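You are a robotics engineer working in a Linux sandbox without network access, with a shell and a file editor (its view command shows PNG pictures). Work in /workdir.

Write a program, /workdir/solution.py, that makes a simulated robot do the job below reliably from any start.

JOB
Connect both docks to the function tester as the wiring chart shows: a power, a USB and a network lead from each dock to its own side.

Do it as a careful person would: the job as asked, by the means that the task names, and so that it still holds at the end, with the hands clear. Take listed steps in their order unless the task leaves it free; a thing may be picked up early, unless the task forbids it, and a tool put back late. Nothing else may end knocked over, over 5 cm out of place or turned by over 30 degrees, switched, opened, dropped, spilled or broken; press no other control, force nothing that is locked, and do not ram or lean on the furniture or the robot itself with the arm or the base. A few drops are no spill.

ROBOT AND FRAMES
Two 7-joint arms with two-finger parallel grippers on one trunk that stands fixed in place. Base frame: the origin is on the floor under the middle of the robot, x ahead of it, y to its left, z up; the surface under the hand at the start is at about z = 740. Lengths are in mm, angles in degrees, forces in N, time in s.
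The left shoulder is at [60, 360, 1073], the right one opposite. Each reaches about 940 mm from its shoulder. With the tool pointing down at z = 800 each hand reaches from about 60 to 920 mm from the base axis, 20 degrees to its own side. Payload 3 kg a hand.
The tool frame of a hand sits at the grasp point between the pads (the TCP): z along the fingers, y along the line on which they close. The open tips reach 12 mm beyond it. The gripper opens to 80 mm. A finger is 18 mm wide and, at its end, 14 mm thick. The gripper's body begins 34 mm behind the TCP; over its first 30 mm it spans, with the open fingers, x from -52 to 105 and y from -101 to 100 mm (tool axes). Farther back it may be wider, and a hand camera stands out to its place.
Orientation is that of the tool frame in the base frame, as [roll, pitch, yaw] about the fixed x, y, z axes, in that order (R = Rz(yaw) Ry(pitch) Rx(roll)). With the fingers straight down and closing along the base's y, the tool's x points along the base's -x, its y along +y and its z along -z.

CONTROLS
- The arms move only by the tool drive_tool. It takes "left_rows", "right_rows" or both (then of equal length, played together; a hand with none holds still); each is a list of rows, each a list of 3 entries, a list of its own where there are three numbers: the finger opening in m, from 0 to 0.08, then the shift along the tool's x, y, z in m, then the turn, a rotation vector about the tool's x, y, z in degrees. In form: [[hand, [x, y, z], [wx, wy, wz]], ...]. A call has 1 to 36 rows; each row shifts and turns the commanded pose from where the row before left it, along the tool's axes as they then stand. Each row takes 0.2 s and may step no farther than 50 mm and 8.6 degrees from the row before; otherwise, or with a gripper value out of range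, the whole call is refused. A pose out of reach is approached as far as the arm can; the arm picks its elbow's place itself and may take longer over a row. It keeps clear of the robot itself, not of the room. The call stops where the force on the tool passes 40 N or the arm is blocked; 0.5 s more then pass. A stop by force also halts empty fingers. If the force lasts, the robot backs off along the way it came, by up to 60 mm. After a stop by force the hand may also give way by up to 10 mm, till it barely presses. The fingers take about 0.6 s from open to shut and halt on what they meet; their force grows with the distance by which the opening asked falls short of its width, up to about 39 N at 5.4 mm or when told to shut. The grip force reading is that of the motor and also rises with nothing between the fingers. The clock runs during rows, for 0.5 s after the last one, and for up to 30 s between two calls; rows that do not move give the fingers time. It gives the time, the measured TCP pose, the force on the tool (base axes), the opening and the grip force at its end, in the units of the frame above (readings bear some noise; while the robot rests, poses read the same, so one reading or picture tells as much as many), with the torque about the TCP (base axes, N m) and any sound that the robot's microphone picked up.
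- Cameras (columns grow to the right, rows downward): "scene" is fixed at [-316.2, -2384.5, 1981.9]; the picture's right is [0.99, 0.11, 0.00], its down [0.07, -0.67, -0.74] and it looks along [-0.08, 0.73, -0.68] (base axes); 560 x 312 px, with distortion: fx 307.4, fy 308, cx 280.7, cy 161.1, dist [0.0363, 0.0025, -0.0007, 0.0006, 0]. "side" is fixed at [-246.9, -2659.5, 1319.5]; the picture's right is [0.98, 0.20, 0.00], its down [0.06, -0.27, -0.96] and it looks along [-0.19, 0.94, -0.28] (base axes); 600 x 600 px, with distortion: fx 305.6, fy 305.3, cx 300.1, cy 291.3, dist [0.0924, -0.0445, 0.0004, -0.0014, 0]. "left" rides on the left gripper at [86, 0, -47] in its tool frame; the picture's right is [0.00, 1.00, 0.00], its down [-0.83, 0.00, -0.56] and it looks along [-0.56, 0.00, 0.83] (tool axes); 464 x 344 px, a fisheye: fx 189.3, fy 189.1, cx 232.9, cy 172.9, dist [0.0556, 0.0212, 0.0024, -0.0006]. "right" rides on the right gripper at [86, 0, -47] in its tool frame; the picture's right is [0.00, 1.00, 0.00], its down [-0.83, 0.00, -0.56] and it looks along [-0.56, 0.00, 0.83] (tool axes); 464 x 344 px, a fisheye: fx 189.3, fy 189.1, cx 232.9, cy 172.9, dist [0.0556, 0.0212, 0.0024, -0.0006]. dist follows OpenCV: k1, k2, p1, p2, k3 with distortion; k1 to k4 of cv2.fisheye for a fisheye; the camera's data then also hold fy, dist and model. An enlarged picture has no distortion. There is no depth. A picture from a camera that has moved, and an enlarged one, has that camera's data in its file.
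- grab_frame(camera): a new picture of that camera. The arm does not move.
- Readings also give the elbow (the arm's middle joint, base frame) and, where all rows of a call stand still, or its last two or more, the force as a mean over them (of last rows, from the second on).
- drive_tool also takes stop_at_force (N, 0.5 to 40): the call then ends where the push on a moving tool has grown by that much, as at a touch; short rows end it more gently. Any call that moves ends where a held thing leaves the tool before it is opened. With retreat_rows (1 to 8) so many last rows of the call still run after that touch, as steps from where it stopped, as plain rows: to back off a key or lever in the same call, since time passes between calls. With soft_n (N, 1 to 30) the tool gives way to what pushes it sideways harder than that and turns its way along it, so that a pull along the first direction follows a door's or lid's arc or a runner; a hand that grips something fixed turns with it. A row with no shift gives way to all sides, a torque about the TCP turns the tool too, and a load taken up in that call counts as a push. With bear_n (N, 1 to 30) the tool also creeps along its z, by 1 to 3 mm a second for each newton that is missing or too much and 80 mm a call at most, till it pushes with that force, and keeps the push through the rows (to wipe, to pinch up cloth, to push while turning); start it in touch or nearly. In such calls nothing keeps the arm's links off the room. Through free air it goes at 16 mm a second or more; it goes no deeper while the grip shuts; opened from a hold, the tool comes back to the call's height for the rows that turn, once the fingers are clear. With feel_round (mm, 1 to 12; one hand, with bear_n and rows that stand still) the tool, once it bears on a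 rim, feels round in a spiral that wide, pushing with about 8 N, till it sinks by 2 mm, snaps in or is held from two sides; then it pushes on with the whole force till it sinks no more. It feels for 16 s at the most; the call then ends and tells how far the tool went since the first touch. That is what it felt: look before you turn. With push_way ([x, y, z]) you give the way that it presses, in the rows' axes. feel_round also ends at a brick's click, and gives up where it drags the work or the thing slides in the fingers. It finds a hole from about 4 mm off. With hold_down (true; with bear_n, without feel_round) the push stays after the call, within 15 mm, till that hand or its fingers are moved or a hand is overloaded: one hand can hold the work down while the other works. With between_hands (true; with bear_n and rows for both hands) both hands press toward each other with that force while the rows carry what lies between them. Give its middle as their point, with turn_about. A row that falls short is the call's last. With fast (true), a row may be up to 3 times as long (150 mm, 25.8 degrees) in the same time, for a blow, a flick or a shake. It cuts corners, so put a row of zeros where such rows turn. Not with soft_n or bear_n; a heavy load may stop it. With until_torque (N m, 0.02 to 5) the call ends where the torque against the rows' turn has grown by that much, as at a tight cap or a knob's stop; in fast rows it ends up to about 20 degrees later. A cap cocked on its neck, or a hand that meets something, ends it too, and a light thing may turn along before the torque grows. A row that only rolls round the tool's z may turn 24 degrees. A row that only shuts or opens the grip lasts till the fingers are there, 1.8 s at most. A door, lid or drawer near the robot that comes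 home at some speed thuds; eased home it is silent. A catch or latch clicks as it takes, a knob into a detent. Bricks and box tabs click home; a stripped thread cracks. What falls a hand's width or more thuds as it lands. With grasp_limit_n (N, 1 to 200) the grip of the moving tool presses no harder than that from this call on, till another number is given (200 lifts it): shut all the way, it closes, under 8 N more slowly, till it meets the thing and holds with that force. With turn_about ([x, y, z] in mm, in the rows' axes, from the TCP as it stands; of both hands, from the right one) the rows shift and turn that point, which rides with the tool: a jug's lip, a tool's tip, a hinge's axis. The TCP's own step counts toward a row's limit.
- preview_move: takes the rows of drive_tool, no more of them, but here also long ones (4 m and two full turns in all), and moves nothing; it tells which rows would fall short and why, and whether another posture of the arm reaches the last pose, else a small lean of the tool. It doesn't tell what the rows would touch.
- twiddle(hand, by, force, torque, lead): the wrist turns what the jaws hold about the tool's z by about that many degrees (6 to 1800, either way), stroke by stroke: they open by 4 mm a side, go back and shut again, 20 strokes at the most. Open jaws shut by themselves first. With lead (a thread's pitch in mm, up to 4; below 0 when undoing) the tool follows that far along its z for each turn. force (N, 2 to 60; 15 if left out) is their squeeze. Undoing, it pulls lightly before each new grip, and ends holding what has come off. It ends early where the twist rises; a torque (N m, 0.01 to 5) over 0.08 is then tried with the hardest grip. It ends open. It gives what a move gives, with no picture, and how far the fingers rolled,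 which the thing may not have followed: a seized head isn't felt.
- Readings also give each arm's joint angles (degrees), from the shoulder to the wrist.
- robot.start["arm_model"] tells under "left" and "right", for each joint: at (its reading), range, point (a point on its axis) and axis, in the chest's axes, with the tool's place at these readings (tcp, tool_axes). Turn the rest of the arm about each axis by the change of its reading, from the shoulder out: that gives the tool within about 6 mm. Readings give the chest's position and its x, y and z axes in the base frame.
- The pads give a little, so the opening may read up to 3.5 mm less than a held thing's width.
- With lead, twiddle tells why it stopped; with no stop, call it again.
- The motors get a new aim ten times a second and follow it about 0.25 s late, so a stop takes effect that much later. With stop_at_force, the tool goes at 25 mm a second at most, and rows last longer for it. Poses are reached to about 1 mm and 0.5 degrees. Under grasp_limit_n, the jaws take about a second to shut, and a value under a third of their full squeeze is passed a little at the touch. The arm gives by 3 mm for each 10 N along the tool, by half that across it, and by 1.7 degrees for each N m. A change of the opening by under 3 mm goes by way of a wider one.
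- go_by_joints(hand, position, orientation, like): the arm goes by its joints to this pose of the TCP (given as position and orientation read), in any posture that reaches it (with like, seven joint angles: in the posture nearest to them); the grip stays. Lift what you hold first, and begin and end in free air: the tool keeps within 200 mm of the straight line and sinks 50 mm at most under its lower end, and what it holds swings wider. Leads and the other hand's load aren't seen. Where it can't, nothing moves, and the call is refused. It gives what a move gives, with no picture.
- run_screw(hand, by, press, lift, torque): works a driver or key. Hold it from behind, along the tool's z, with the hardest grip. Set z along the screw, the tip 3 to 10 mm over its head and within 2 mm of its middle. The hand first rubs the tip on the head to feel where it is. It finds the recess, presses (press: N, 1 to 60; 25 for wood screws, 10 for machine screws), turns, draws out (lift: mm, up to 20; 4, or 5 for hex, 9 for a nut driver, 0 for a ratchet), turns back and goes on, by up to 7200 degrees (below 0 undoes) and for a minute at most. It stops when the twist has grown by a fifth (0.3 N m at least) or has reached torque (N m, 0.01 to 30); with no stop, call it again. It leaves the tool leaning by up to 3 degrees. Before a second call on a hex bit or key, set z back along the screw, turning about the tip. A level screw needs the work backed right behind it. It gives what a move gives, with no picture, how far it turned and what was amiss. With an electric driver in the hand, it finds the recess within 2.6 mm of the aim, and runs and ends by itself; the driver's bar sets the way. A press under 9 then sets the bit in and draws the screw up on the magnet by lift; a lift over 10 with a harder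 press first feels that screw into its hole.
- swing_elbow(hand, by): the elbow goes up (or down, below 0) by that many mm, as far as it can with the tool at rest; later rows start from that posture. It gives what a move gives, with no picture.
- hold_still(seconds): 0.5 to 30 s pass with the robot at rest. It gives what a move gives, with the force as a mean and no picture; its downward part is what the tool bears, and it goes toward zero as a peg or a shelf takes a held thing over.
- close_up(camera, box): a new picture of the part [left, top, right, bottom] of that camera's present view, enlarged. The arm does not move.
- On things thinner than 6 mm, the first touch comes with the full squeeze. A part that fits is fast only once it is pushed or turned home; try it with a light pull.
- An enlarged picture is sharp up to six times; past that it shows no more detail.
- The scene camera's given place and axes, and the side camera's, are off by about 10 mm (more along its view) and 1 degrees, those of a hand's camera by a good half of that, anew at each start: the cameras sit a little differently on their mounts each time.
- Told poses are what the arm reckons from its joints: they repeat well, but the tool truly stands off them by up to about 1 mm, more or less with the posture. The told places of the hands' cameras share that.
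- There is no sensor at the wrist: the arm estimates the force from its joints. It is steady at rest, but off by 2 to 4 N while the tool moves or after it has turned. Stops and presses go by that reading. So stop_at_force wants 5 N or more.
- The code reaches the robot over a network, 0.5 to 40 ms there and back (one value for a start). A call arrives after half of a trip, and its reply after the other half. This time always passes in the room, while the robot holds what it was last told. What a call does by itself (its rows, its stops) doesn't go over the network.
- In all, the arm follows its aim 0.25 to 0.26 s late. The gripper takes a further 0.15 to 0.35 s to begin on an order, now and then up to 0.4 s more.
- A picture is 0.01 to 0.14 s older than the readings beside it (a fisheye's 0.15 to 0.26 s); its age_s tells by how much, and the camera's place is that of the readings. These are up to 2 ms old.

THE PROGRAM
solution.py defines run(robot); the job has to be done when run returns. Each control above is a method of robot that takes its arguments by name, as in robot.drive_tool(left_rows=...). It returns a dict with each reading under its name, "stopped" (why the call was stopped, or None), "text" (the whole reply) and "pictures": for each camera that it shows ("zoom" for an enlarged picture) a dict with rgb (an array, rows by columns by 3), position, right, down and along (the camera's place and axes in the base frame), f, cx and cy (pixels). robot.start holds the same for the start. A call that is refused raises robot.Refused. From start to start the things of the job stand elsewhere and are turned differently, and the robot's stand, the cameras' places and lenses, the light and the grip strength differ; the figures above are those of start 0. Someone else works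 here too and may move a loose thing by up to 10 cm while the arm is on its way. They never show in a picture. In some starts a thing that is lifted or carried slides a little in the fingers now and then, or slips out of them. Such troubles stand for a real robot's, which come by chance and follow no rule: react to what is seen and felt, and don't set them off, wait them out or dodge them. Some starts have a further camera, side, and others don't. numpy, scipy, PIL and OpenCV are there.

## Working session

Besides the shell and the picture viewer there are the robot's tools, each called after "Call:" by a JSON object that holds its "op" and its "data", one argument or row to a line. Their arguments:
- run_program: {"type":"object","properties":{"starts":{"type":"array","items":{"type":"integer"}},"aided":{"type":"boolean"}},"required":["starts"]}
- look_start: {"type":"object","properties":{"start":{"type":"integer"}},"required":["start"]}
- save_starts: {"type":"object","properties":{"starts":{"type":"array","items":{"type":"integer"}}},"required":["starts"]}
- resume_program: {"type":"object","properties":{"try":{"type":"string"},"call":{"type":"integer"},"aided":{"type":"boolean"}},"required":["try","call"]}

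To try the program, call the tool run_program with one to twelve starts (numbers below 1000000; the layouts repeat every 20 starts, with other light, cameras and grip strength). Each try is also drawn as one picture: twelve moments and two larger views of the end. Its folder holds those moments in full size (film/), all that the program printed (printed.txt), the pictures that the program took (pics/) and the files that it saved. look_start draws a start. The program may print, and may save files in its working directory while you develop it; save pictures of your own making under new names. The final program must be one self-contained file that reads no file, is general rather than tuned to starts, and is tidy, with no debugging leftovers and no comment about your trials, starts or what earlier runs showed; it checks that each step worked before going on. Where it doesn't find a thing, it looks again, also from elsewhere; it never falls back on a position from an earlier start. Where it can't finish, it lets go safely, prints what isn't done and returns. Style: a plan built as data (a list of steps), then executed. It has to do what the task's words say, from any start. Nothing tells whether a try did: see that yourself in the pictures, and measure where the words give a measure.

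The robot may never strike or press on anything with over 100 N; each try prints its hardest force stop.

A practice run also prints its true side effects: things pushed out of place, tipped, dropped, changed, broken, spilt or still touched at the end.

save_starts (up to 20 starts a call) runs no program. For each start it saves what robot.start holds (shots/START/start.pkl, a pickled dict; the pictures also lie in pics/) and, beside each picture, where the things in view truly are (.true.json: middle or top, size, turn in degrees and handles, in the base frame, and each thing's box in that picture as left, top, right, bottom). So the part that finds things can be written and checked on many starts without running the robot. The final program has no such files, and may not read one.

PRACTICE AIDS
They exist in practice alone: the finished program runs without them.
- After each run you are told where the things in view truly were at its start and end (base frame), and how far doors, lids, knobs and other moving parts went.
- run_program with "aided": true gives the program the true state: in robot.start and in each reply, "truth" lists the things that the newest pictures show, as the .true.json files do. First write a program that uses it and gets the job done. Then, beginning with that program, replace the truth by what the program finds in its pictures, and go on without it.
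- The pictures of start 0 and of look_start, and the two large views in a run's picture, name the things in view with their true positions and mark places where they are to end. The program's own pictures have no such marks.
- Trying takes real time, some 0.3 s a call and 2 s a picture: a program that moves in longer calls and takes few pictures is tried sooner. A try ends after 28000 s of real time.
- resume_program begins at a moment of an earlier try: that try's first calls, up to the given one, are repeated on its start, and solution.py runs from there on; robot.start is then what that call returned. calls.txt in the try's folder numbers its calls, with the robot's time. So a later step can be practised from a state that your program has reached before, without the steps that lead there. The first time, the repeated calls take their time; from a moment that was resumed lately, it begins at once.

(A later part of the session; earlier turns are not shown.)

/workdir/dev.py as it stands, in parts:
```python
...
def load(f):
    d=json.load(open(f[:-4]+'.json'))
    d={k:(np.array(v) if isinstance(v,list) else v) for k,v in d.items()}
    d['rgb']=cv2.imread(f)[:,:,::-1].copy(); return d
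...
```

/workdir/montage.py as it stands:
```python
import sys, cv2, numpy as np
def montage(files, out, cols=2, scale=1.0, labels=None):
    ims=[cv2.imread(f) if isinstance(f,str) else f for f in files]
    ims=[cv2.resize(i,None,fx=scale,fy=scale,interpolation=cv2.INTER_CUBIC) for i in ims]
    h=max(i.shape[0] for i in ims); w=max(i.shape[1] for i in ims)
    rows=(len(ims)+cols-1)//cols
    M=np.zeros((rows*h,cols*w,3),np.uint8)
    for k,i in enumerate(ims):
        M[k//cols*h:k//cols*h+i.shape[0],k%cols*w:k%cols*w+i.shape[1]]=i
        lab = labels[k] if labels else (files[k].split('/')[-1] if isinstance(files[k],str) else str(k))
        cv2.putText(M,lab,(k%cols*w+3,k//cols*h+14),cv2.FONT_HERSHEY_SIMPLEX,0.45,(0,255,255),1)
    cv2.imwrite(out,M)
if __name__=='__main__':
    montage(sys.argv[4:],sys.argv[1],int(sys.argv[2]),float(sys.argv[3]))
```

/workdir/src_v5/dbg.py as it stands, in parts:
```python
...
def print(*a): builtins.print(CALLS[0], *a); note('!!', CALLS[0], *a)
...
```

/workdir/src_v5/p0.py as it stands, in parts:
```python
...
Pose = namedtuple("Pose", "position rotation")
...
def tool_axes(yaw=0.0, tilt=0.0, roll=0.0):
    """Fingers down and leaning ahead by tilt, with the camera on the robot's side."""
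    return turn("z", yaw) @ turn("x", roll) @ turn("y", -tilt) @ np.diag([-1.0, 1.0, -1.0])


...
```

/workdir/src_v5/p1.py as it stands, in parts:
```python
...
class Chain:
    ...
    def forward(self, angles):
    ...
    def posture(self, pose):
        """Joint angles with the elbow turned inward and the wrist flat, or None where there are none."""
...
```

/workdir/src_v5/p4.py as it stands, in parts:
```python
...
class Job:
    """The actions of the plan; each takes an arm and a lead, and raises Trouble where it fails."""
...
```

Call:
{"op": "resume_program", "data": {
  "try": "020_start1",
  "call": 123
}}

```text
start 1: the program crashed; ended at 307 s after 129 calls; force stops 0; side effects: none; picture: runs/025_start1/film.png
truly, at the start (base frame, mm): power lead middle [364.0, 96.0, 743.0]; power plug middle [467.0, 96.0, 746.0], turned -104.0 degrees; power plug middle [454.0, 46.0, 746.0], turned -104.0 degrees; usb lead middle [374.0, 251.0, 745.0]; usb plug middle [462.0, 305.0, 744.0], turned -78.0 degrees; usb plug middle [477.0, 255.0, 744.0], turned -72.0 degrees; network lead middle [370.0, 222.0, 745.0]; network plug middle [471.0, 191.0, 747.0], turned -121.0 degrees; network plug middle [442.0, 145.0, 747.0], turned -122.0 degrees; power lead middle [361.0, -100.0, 743.0]; power plug middle [459.0, -133.0, 746.0], turned -123.0 degrees; power plug middle [430.0, -177.0, 746.0], turned -123.0 degrees; usb lead middle [353.0, -21.0, 742.0]; usb plug middle [456.0, -30.0, 744.0], turned -110.0 degrees; usb plug middle [438.0, -79.0, 744.0], turned -110.0 degrees; network lead middle [329.0, -207.0, 743.0]
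truly, at the end (base frame, mm): power lead middle [364.0, 96.0, 743.0]; power plug middle [467.0, 96.0, 746.0], turned -104.0 degrees; power plug middle [454.0, 46.0, 746.0], turned -104.0 degrees; usb lead middle [374.0, 251.0, 745.0]; usb plug middle [462.0, 305.0, 744.0], turned -78.0 degrees; usb plug middle [477.0, 255.0, 744.0], turned -72.0 degrees; network lead middle [370.0, 222.0, 745.0]; network plug middle [471.0, 191.0, 747.0], turned -121.0 degrees; network plug middle [442.0, 145.0, 747.0], turned -122.0 degrees; power lead middle [361.0, -100.0, 743.0]; power plug middle [459.0, -133.0, 746.0], turned -123.0 degrees; power plug middle [430.0, -177.0, 746.0], turned -123.0 degrees; usb lead middle [353.0, -21.0, 742.0]; usb plug middle [456.0, -30.0, 744.0], turned -110.0 degrees; usb plug middle [438.0, -79.0, 744.0], turned -110.0 degrees; network lead middle [329.0, -207.0, 743.0]
Traceback (most recent call last):
  File "solution.py", line 1417, in run
    probe(job, job.arms['left'])
    ~~~~~^^^^^^^^^^^^^^^^^^^^^^^
  File "solution.py", line 1405, in probe
    if first: job.fly(arm, pose); first = False
              ~~~~~~~^^^^^^^^^^^
  File "solution.py", line 784, in fly
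    arm.travel(*way, pose)
    ~~~~~~~~~~^^^^^^^^^^^^
  File "solution.py", line 239, in travel
    self.hop(goal, posture)
    ~~~~~~~~^^^^^^^^^^^^^^^
  File "solution.py", line 257, in hop
    raise Trouble("the %s arm was stopped on its way" % self.hand)
<run_path>.Trouble: the left arm was stopped on its way
```

```bash
cd /workdir && grep -v "^stock\|^calib" runs/025_start1/log.txt | sed 's/\. / /g; s/  */ /g' | cut -c1-300 | head -60
```

```text
 * 0 l [ 399.6 350.4 1220 ] F [0.9 0 0.2] w 29.4 ['2.10 times; it has an f, cx and cy of its own']
 * 0 r [ 568.2 -329.4 1008.5] F [-1.7 0.6 1.1] w 29.8 ['2.10 times; it has an f, cx and cy of its own']
probe 295 25 5 0 335 no posture [ 5 9 -7 166 -72 1 95.]
probe 295 25 -20 0 275 no posture [ 62 3 -45 171 35 27 7.]
probe 350 0 20 0 395 no posture [ 6 18 -4 171 -0 -29 3.]
probe 295 0 20 0 395 no posture [ 26 19 -11 170 5 -27 12.]
probe 350 60 20 0 365 no posture [ 77 25 -67 170 -29 -8 103.]
probe 350 -40 20 0 470 no posture None
probe 330 -90 0 0 335 no posture [ 80 16 -55 166 71 14 -134.]
probe 330 -90 0 14 380 no posture [ -20 17 34 169 36 -22 -114.]
probe 330 -90 0 -14 305 no posture [ 39 4 -30 170 11 21 -92.]
probe 250 -90 -25 14 275 no posture [ 68 4 -36 169 -71 27 15.]
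 * 127 l [423.8 267.6 820.6] F [-2.3 1.1 -3.9] w 29.4 stopped (left hand): the arm was blocked (forearm on something outside); th ['the left forearm leant on something, up to 51 N']
```

```bash
cd /workdir && tail -6 runs/025_start1/calls.txt | cut -c1-400; ls runs/025_start1 runs/025_start1/film; tail -3 runs/025_start1/log.txt | cut -c1-400
```

```text
247 297.8 s go_by_joints
248 299.1 s go_by_joints
249 300.5 s go_by_joints
250 302.2 s go_by_joints
251 303.8 s go_by_joints
252 306.9 s go_by_joints
runs/025_start1:
calls.txt
film
film.png
log.txt
pics
printed.txt
solution.py

runs/025_start1/film:
00_148s.png
01_157s.png
02_176s.png
03_187s.png
04_197s.png
05_209s.png
06_233s.png
07_246s.png
08_259s.png
09_274s.png
10_307s.png
11_307s.png
probe 330 -90 0 -14 305 no posture [ 39.   4. -30. 170.  11.  21. -92.]
probe 250 -90 -25 14 275 no posture [ 68.   4. -36. 169. -71.  27.  15.]
   * 127 l [423.8 267.6 820.6] F [-2.3  1.1 -3.9] w 29.4 stopped (left hand): the arm was blocked (forearm on something outside); th ['the left forearm leant on something, up to 51 N']
```

View /workdir/runs/025_start1/film.png

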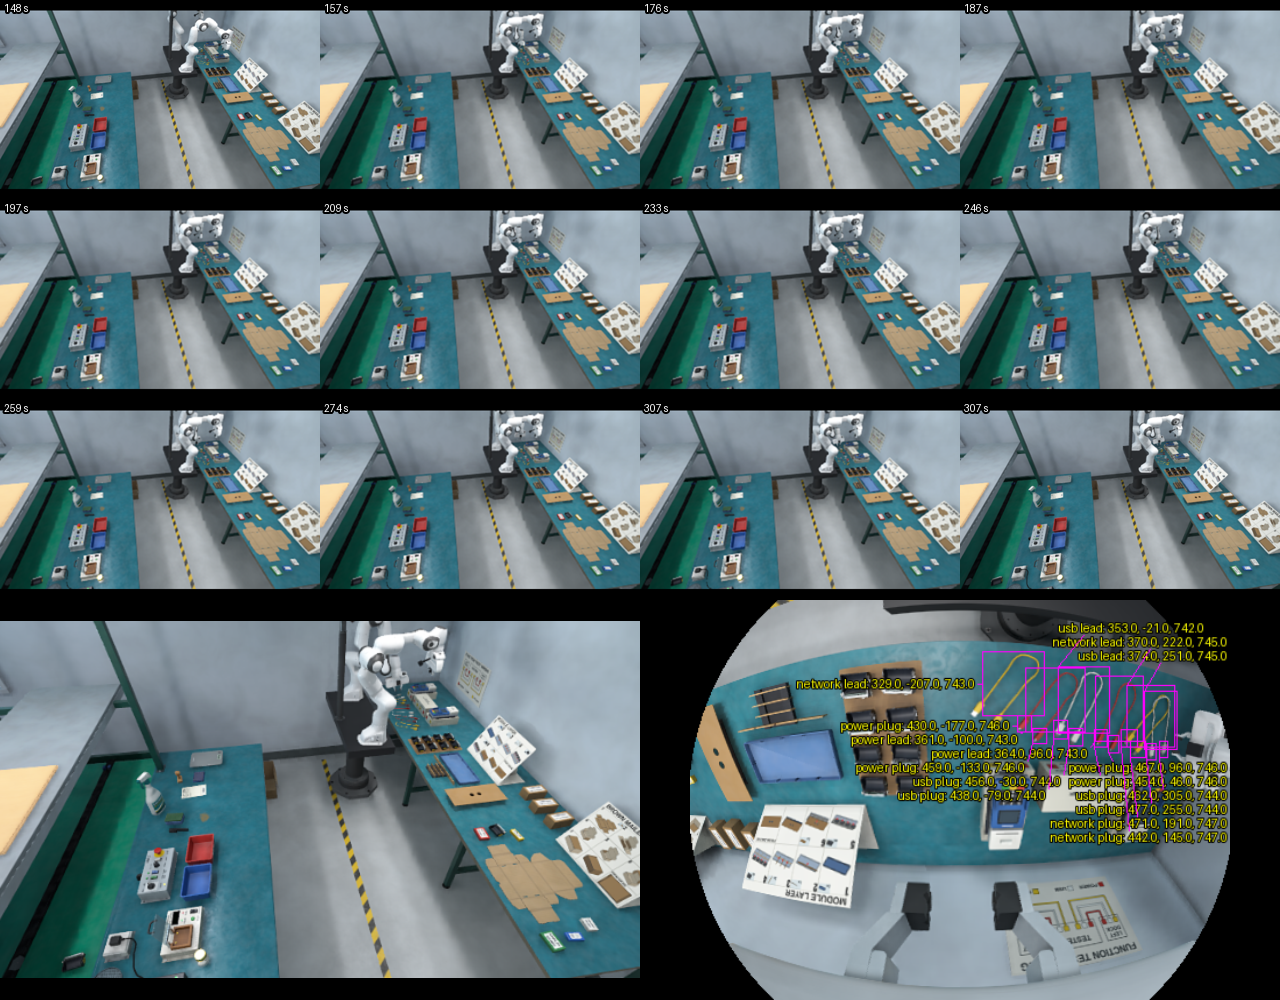

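```bash
cd /workdir && cat > t25.py <<'EOF'
from t16 import *
class R: start=pickle.load(open('shots/0/start.pkl','rb'))
job=Job(R); c=job.arms['left'].chain; c.elbow_room=415
def frames(q):
    turns=Rotation.from_rotvec(c.axes*(q-c.home)[:,None],degrees=True).as_matrix(); r,s,J,A=np.eye(3),np.zeros(3),[],[]
    for p,a,t in zip(c.points,c.axes,turns):
        J.append(r@p+s); A.append(r@a); s=s+r@(p-t@p); r=r@t
    return np.array(J),np.array(A)
def show(q):
    J,A=frames(np.array(q,float)); print('q',np.round(q),'tcp',c.forward(np.array(q,float))[0].round()); print('   elbow',J[3].round(),A[3].round(2),'wrist',J[5].round(),A[5].round(2),'j7',J[6].round())
print(c.points.round(), c.axes.round(2))
show(c.posture(Pose(np.array([423.8,267.6,820.6]),tool_axes(-90,25,14))))
for q in ([80,16,-55,166,71,14,-134],[68,4,-36,169,-71,27,15],[77,25,-67,170,-29,-8,103],[-20,17,34,169,36,-22,-114],[-131.3,-2.5,136.3,172.7,-34.6,1.5,63.9],[6,18,-4,171,0,-29,3]): show(q)
EOF
python3 t25.py; grep -h "leant" runs/0*/log.txt | cut -c1-200 | head
```

```text
[[  60.  360. 1073.]
 [  60.  360. 1073.]
 [   1.  374. 1383.]
 [  77.  347. 1399.]
 [ 416.  232. 1238.]
 [ 416.  232. 1238.]
 [ 500.  204. 1131.]] [[ 0.    0.   -1.  ]
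 [ 0.23  0.97  0.  ]
 [ 0.19 -0.04 -0.98]
 [ 0.33  0.94  0.02]
 [-0.76  0.25  0.59]
 [ 0.31  0.95 -0.  ]
 [ 0.   -0.    1.  ]]
   * 179 l [342.6 252.6 760.6] F [0.9 1.4 1.4] w 14.4 stopped in row 9 (left hand): the arm was blocked (forearm on something out ['the left forearm leant on something, up to 25 N']
   * 180 l [342.7 252.9 760.7] F [0.3 0.3 0.8] w 14.4  ['the left forearm leant on something, up to 12 N']
   * 181 l [342.6 253.2 760.6] F [0.4 0.7 0. ] w 22.4  ['the left forearm leant on something, up to 12 N']
   * 182 l [342.6 253.5 800.1] F [ 0.4  0.  -1.3] w 22.4  ["left hand out of reach, approached as far as the arm can: row 6 (row 6: the arm would meet the robot's body; short by 8.0 mm and 0", 'the le
   * 127 l [423.8 267.6 820.6] F [-2.3  1.1 -3.9] w 29.4 stopped (left hand): the arm was blocked (forearm on something outside); th ['the left forearm leant on something, up to 51 N']AttributeError: 'NoneType' object has no attribute 'rint'

The above exception was the direct cause of the following exception:

Traceback (most recent call last):
  File "/workdir/t25.py", line 12, in <module>
    show(c.posture(Pose(np.array([423.8,267.6,820.6]),tool_axes(-90,25,14))))
    ~~~~^^^^^^^^^^^^^^^^^^^^^^^^^^^^^^^^^^^^^^^^^^^^^^^^^^^^^^^^^^^^^^^^^^^^^
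  File "/workdir/t25.py", line 10, in show
    J,A=frames(np.array(q,float)); print('q',np.round(q),'tcp',c.forward(np.array(q,float))[0].round()); print('   elbow',J[3].round(),A[3].round(2),'wrist',J[5].round(),A[5].round(2),'j7',J[6].round())
                                             ~~~~~~~~^^^
TypeError: loop of ufunc does not support argument 0 of type NoneType which has no callable rint method
```

```bash
cd /workdir && sed -i 's/^show(c.posture.*/for p,r in (((423.8,267.6,820.6),(-90,25,14)),((425,250,790),(-90,25,14)),((410,250,790),(-90,25,14)),((440,250,790),(-90,25,14)),((440,250,790),(-90,25,0)),((425,250,890),(-90,25,14)),((440,250,900),(-90,0,0))):\n    q=c.posture(Pose(np.array(p,float),tool_axes(*r))); print(p,r); q is None or show(q)/' t25.py && python3 t25.py | tail -n +14
```

```text
(423.8, 267.6, 820.6) (-90, 25, 14)
(425, 250, 790) (-90, 25, 14)
q [-15.  27.   6. 157. -64. -27. -40.] tcp [425. 250. 790.]
   elbow [ 270.  408. 1318.] [-0.17  0.98 -0.05] wrist [332. 399. 931.] [ 0.81  0.58 -0.07] j7 [403. 292. 878.]
(410, 250, 790) (-90, 25, 14)
q [-17.  26.   8. 160. -59. -28. -46.] tcp [410. 250. 790.]
   elbow [ 266.  410. 1322.] [-0.17  0.98 -0.06] wrist [310. 393. 932.] [ 0.75  0.65 -0.12] j7 [388. 292. 878.]
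(440, 250, 790) (-90, 25, 14)
q [-14.  28.   5. 153. -70. -26. -33.] tcp [440. 250. 790.]
   elbow [ 275.  406. 1315.] [-0.17  0.99 -0.04] wrist [355. 404. 930.] [ 0.87  0.5  -0.02] j7 [418. 292. 878.]
(440, 250, 790) (-90, 25, 0)
q [  -6.   16.   20.  151.   67.   21. -141.] tcp [440. 250. 790.]
   elbow [ 222.  348. 1356.] [ 0.23  0.97 -0.09] wrist [ 385.  275. 1007.] [-0.78  0.57 -0.26] j7 [440. 292. 881.]
(425, 250, 890) (-90, 25, 14)
(440, 250, 900) (-90, 0, 0)
q [  6.  -7.  10. 157.   3.  30. -76.] tcp [440. 250. 900.]
   elbow [  99.  341. 1397.] [0.28 0.96 0.02] wrist [ 355.  272. 1107.] [ 0.25  0.97 -0.  ] j7 [ 440.  250. 1000.]
q [  80   16  -55  166   71   14 -134] tcp [351. 328. 790.]
   elbow [ 149.  241. 1364.] [0.43 0.88 0.23] wrist [289. 267. 997.] [-0.7   0.71 -0.  ] j7 [351. 329. 890.]
q [ 68   4 -36 169 -71  27  15] tcp [293. 245. 792.]
   elbow [ 138.  296. 1384.] [0.53 0.85 0.04] wrist [ 259.  238. 1015.] [ 0.96 -0.23  0.14] j7 [271. 204. 881.]
q [ 77  25 -67 170 -29  -8 103] tcp [383. 350. 792.]
   elbow [ 170.  218. 1346.] [0.19 0.9  0.39] wrist [280. 348. 992.] [0.64 0.69 0.34] j7 [365. 320. 885.]
q [ -20   17   34  169   36  -22 -114] tcp [400. 332. 793.]
   elbow [ 224.  371. 1355.] [ 0.22  0.96 -0.16] wrist [269. 295. 972.] [-0.39  0.91 -0.1 ] j7 [374. 332. 890.]
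q [-131.   -2.  136.  173.  -35.    2.   64.] tcp [354. 295. 809.]
   elbow [ 151.  343. 1386.] [0.09 1.   0.03] wrist [ 270.  343. 1012.] [0.63 0.77 0.08] j7 [346. 291. 908.]
q [  6  18  -4 171   0 -29   3] tcp [411. 353. 792.]
   elbow [ 235.  347. 1348.] [0.04 1.   0.02] wrist [257. 355. 956.] [0.04 1.   0.02] j7 [377. 352. 886.]
```

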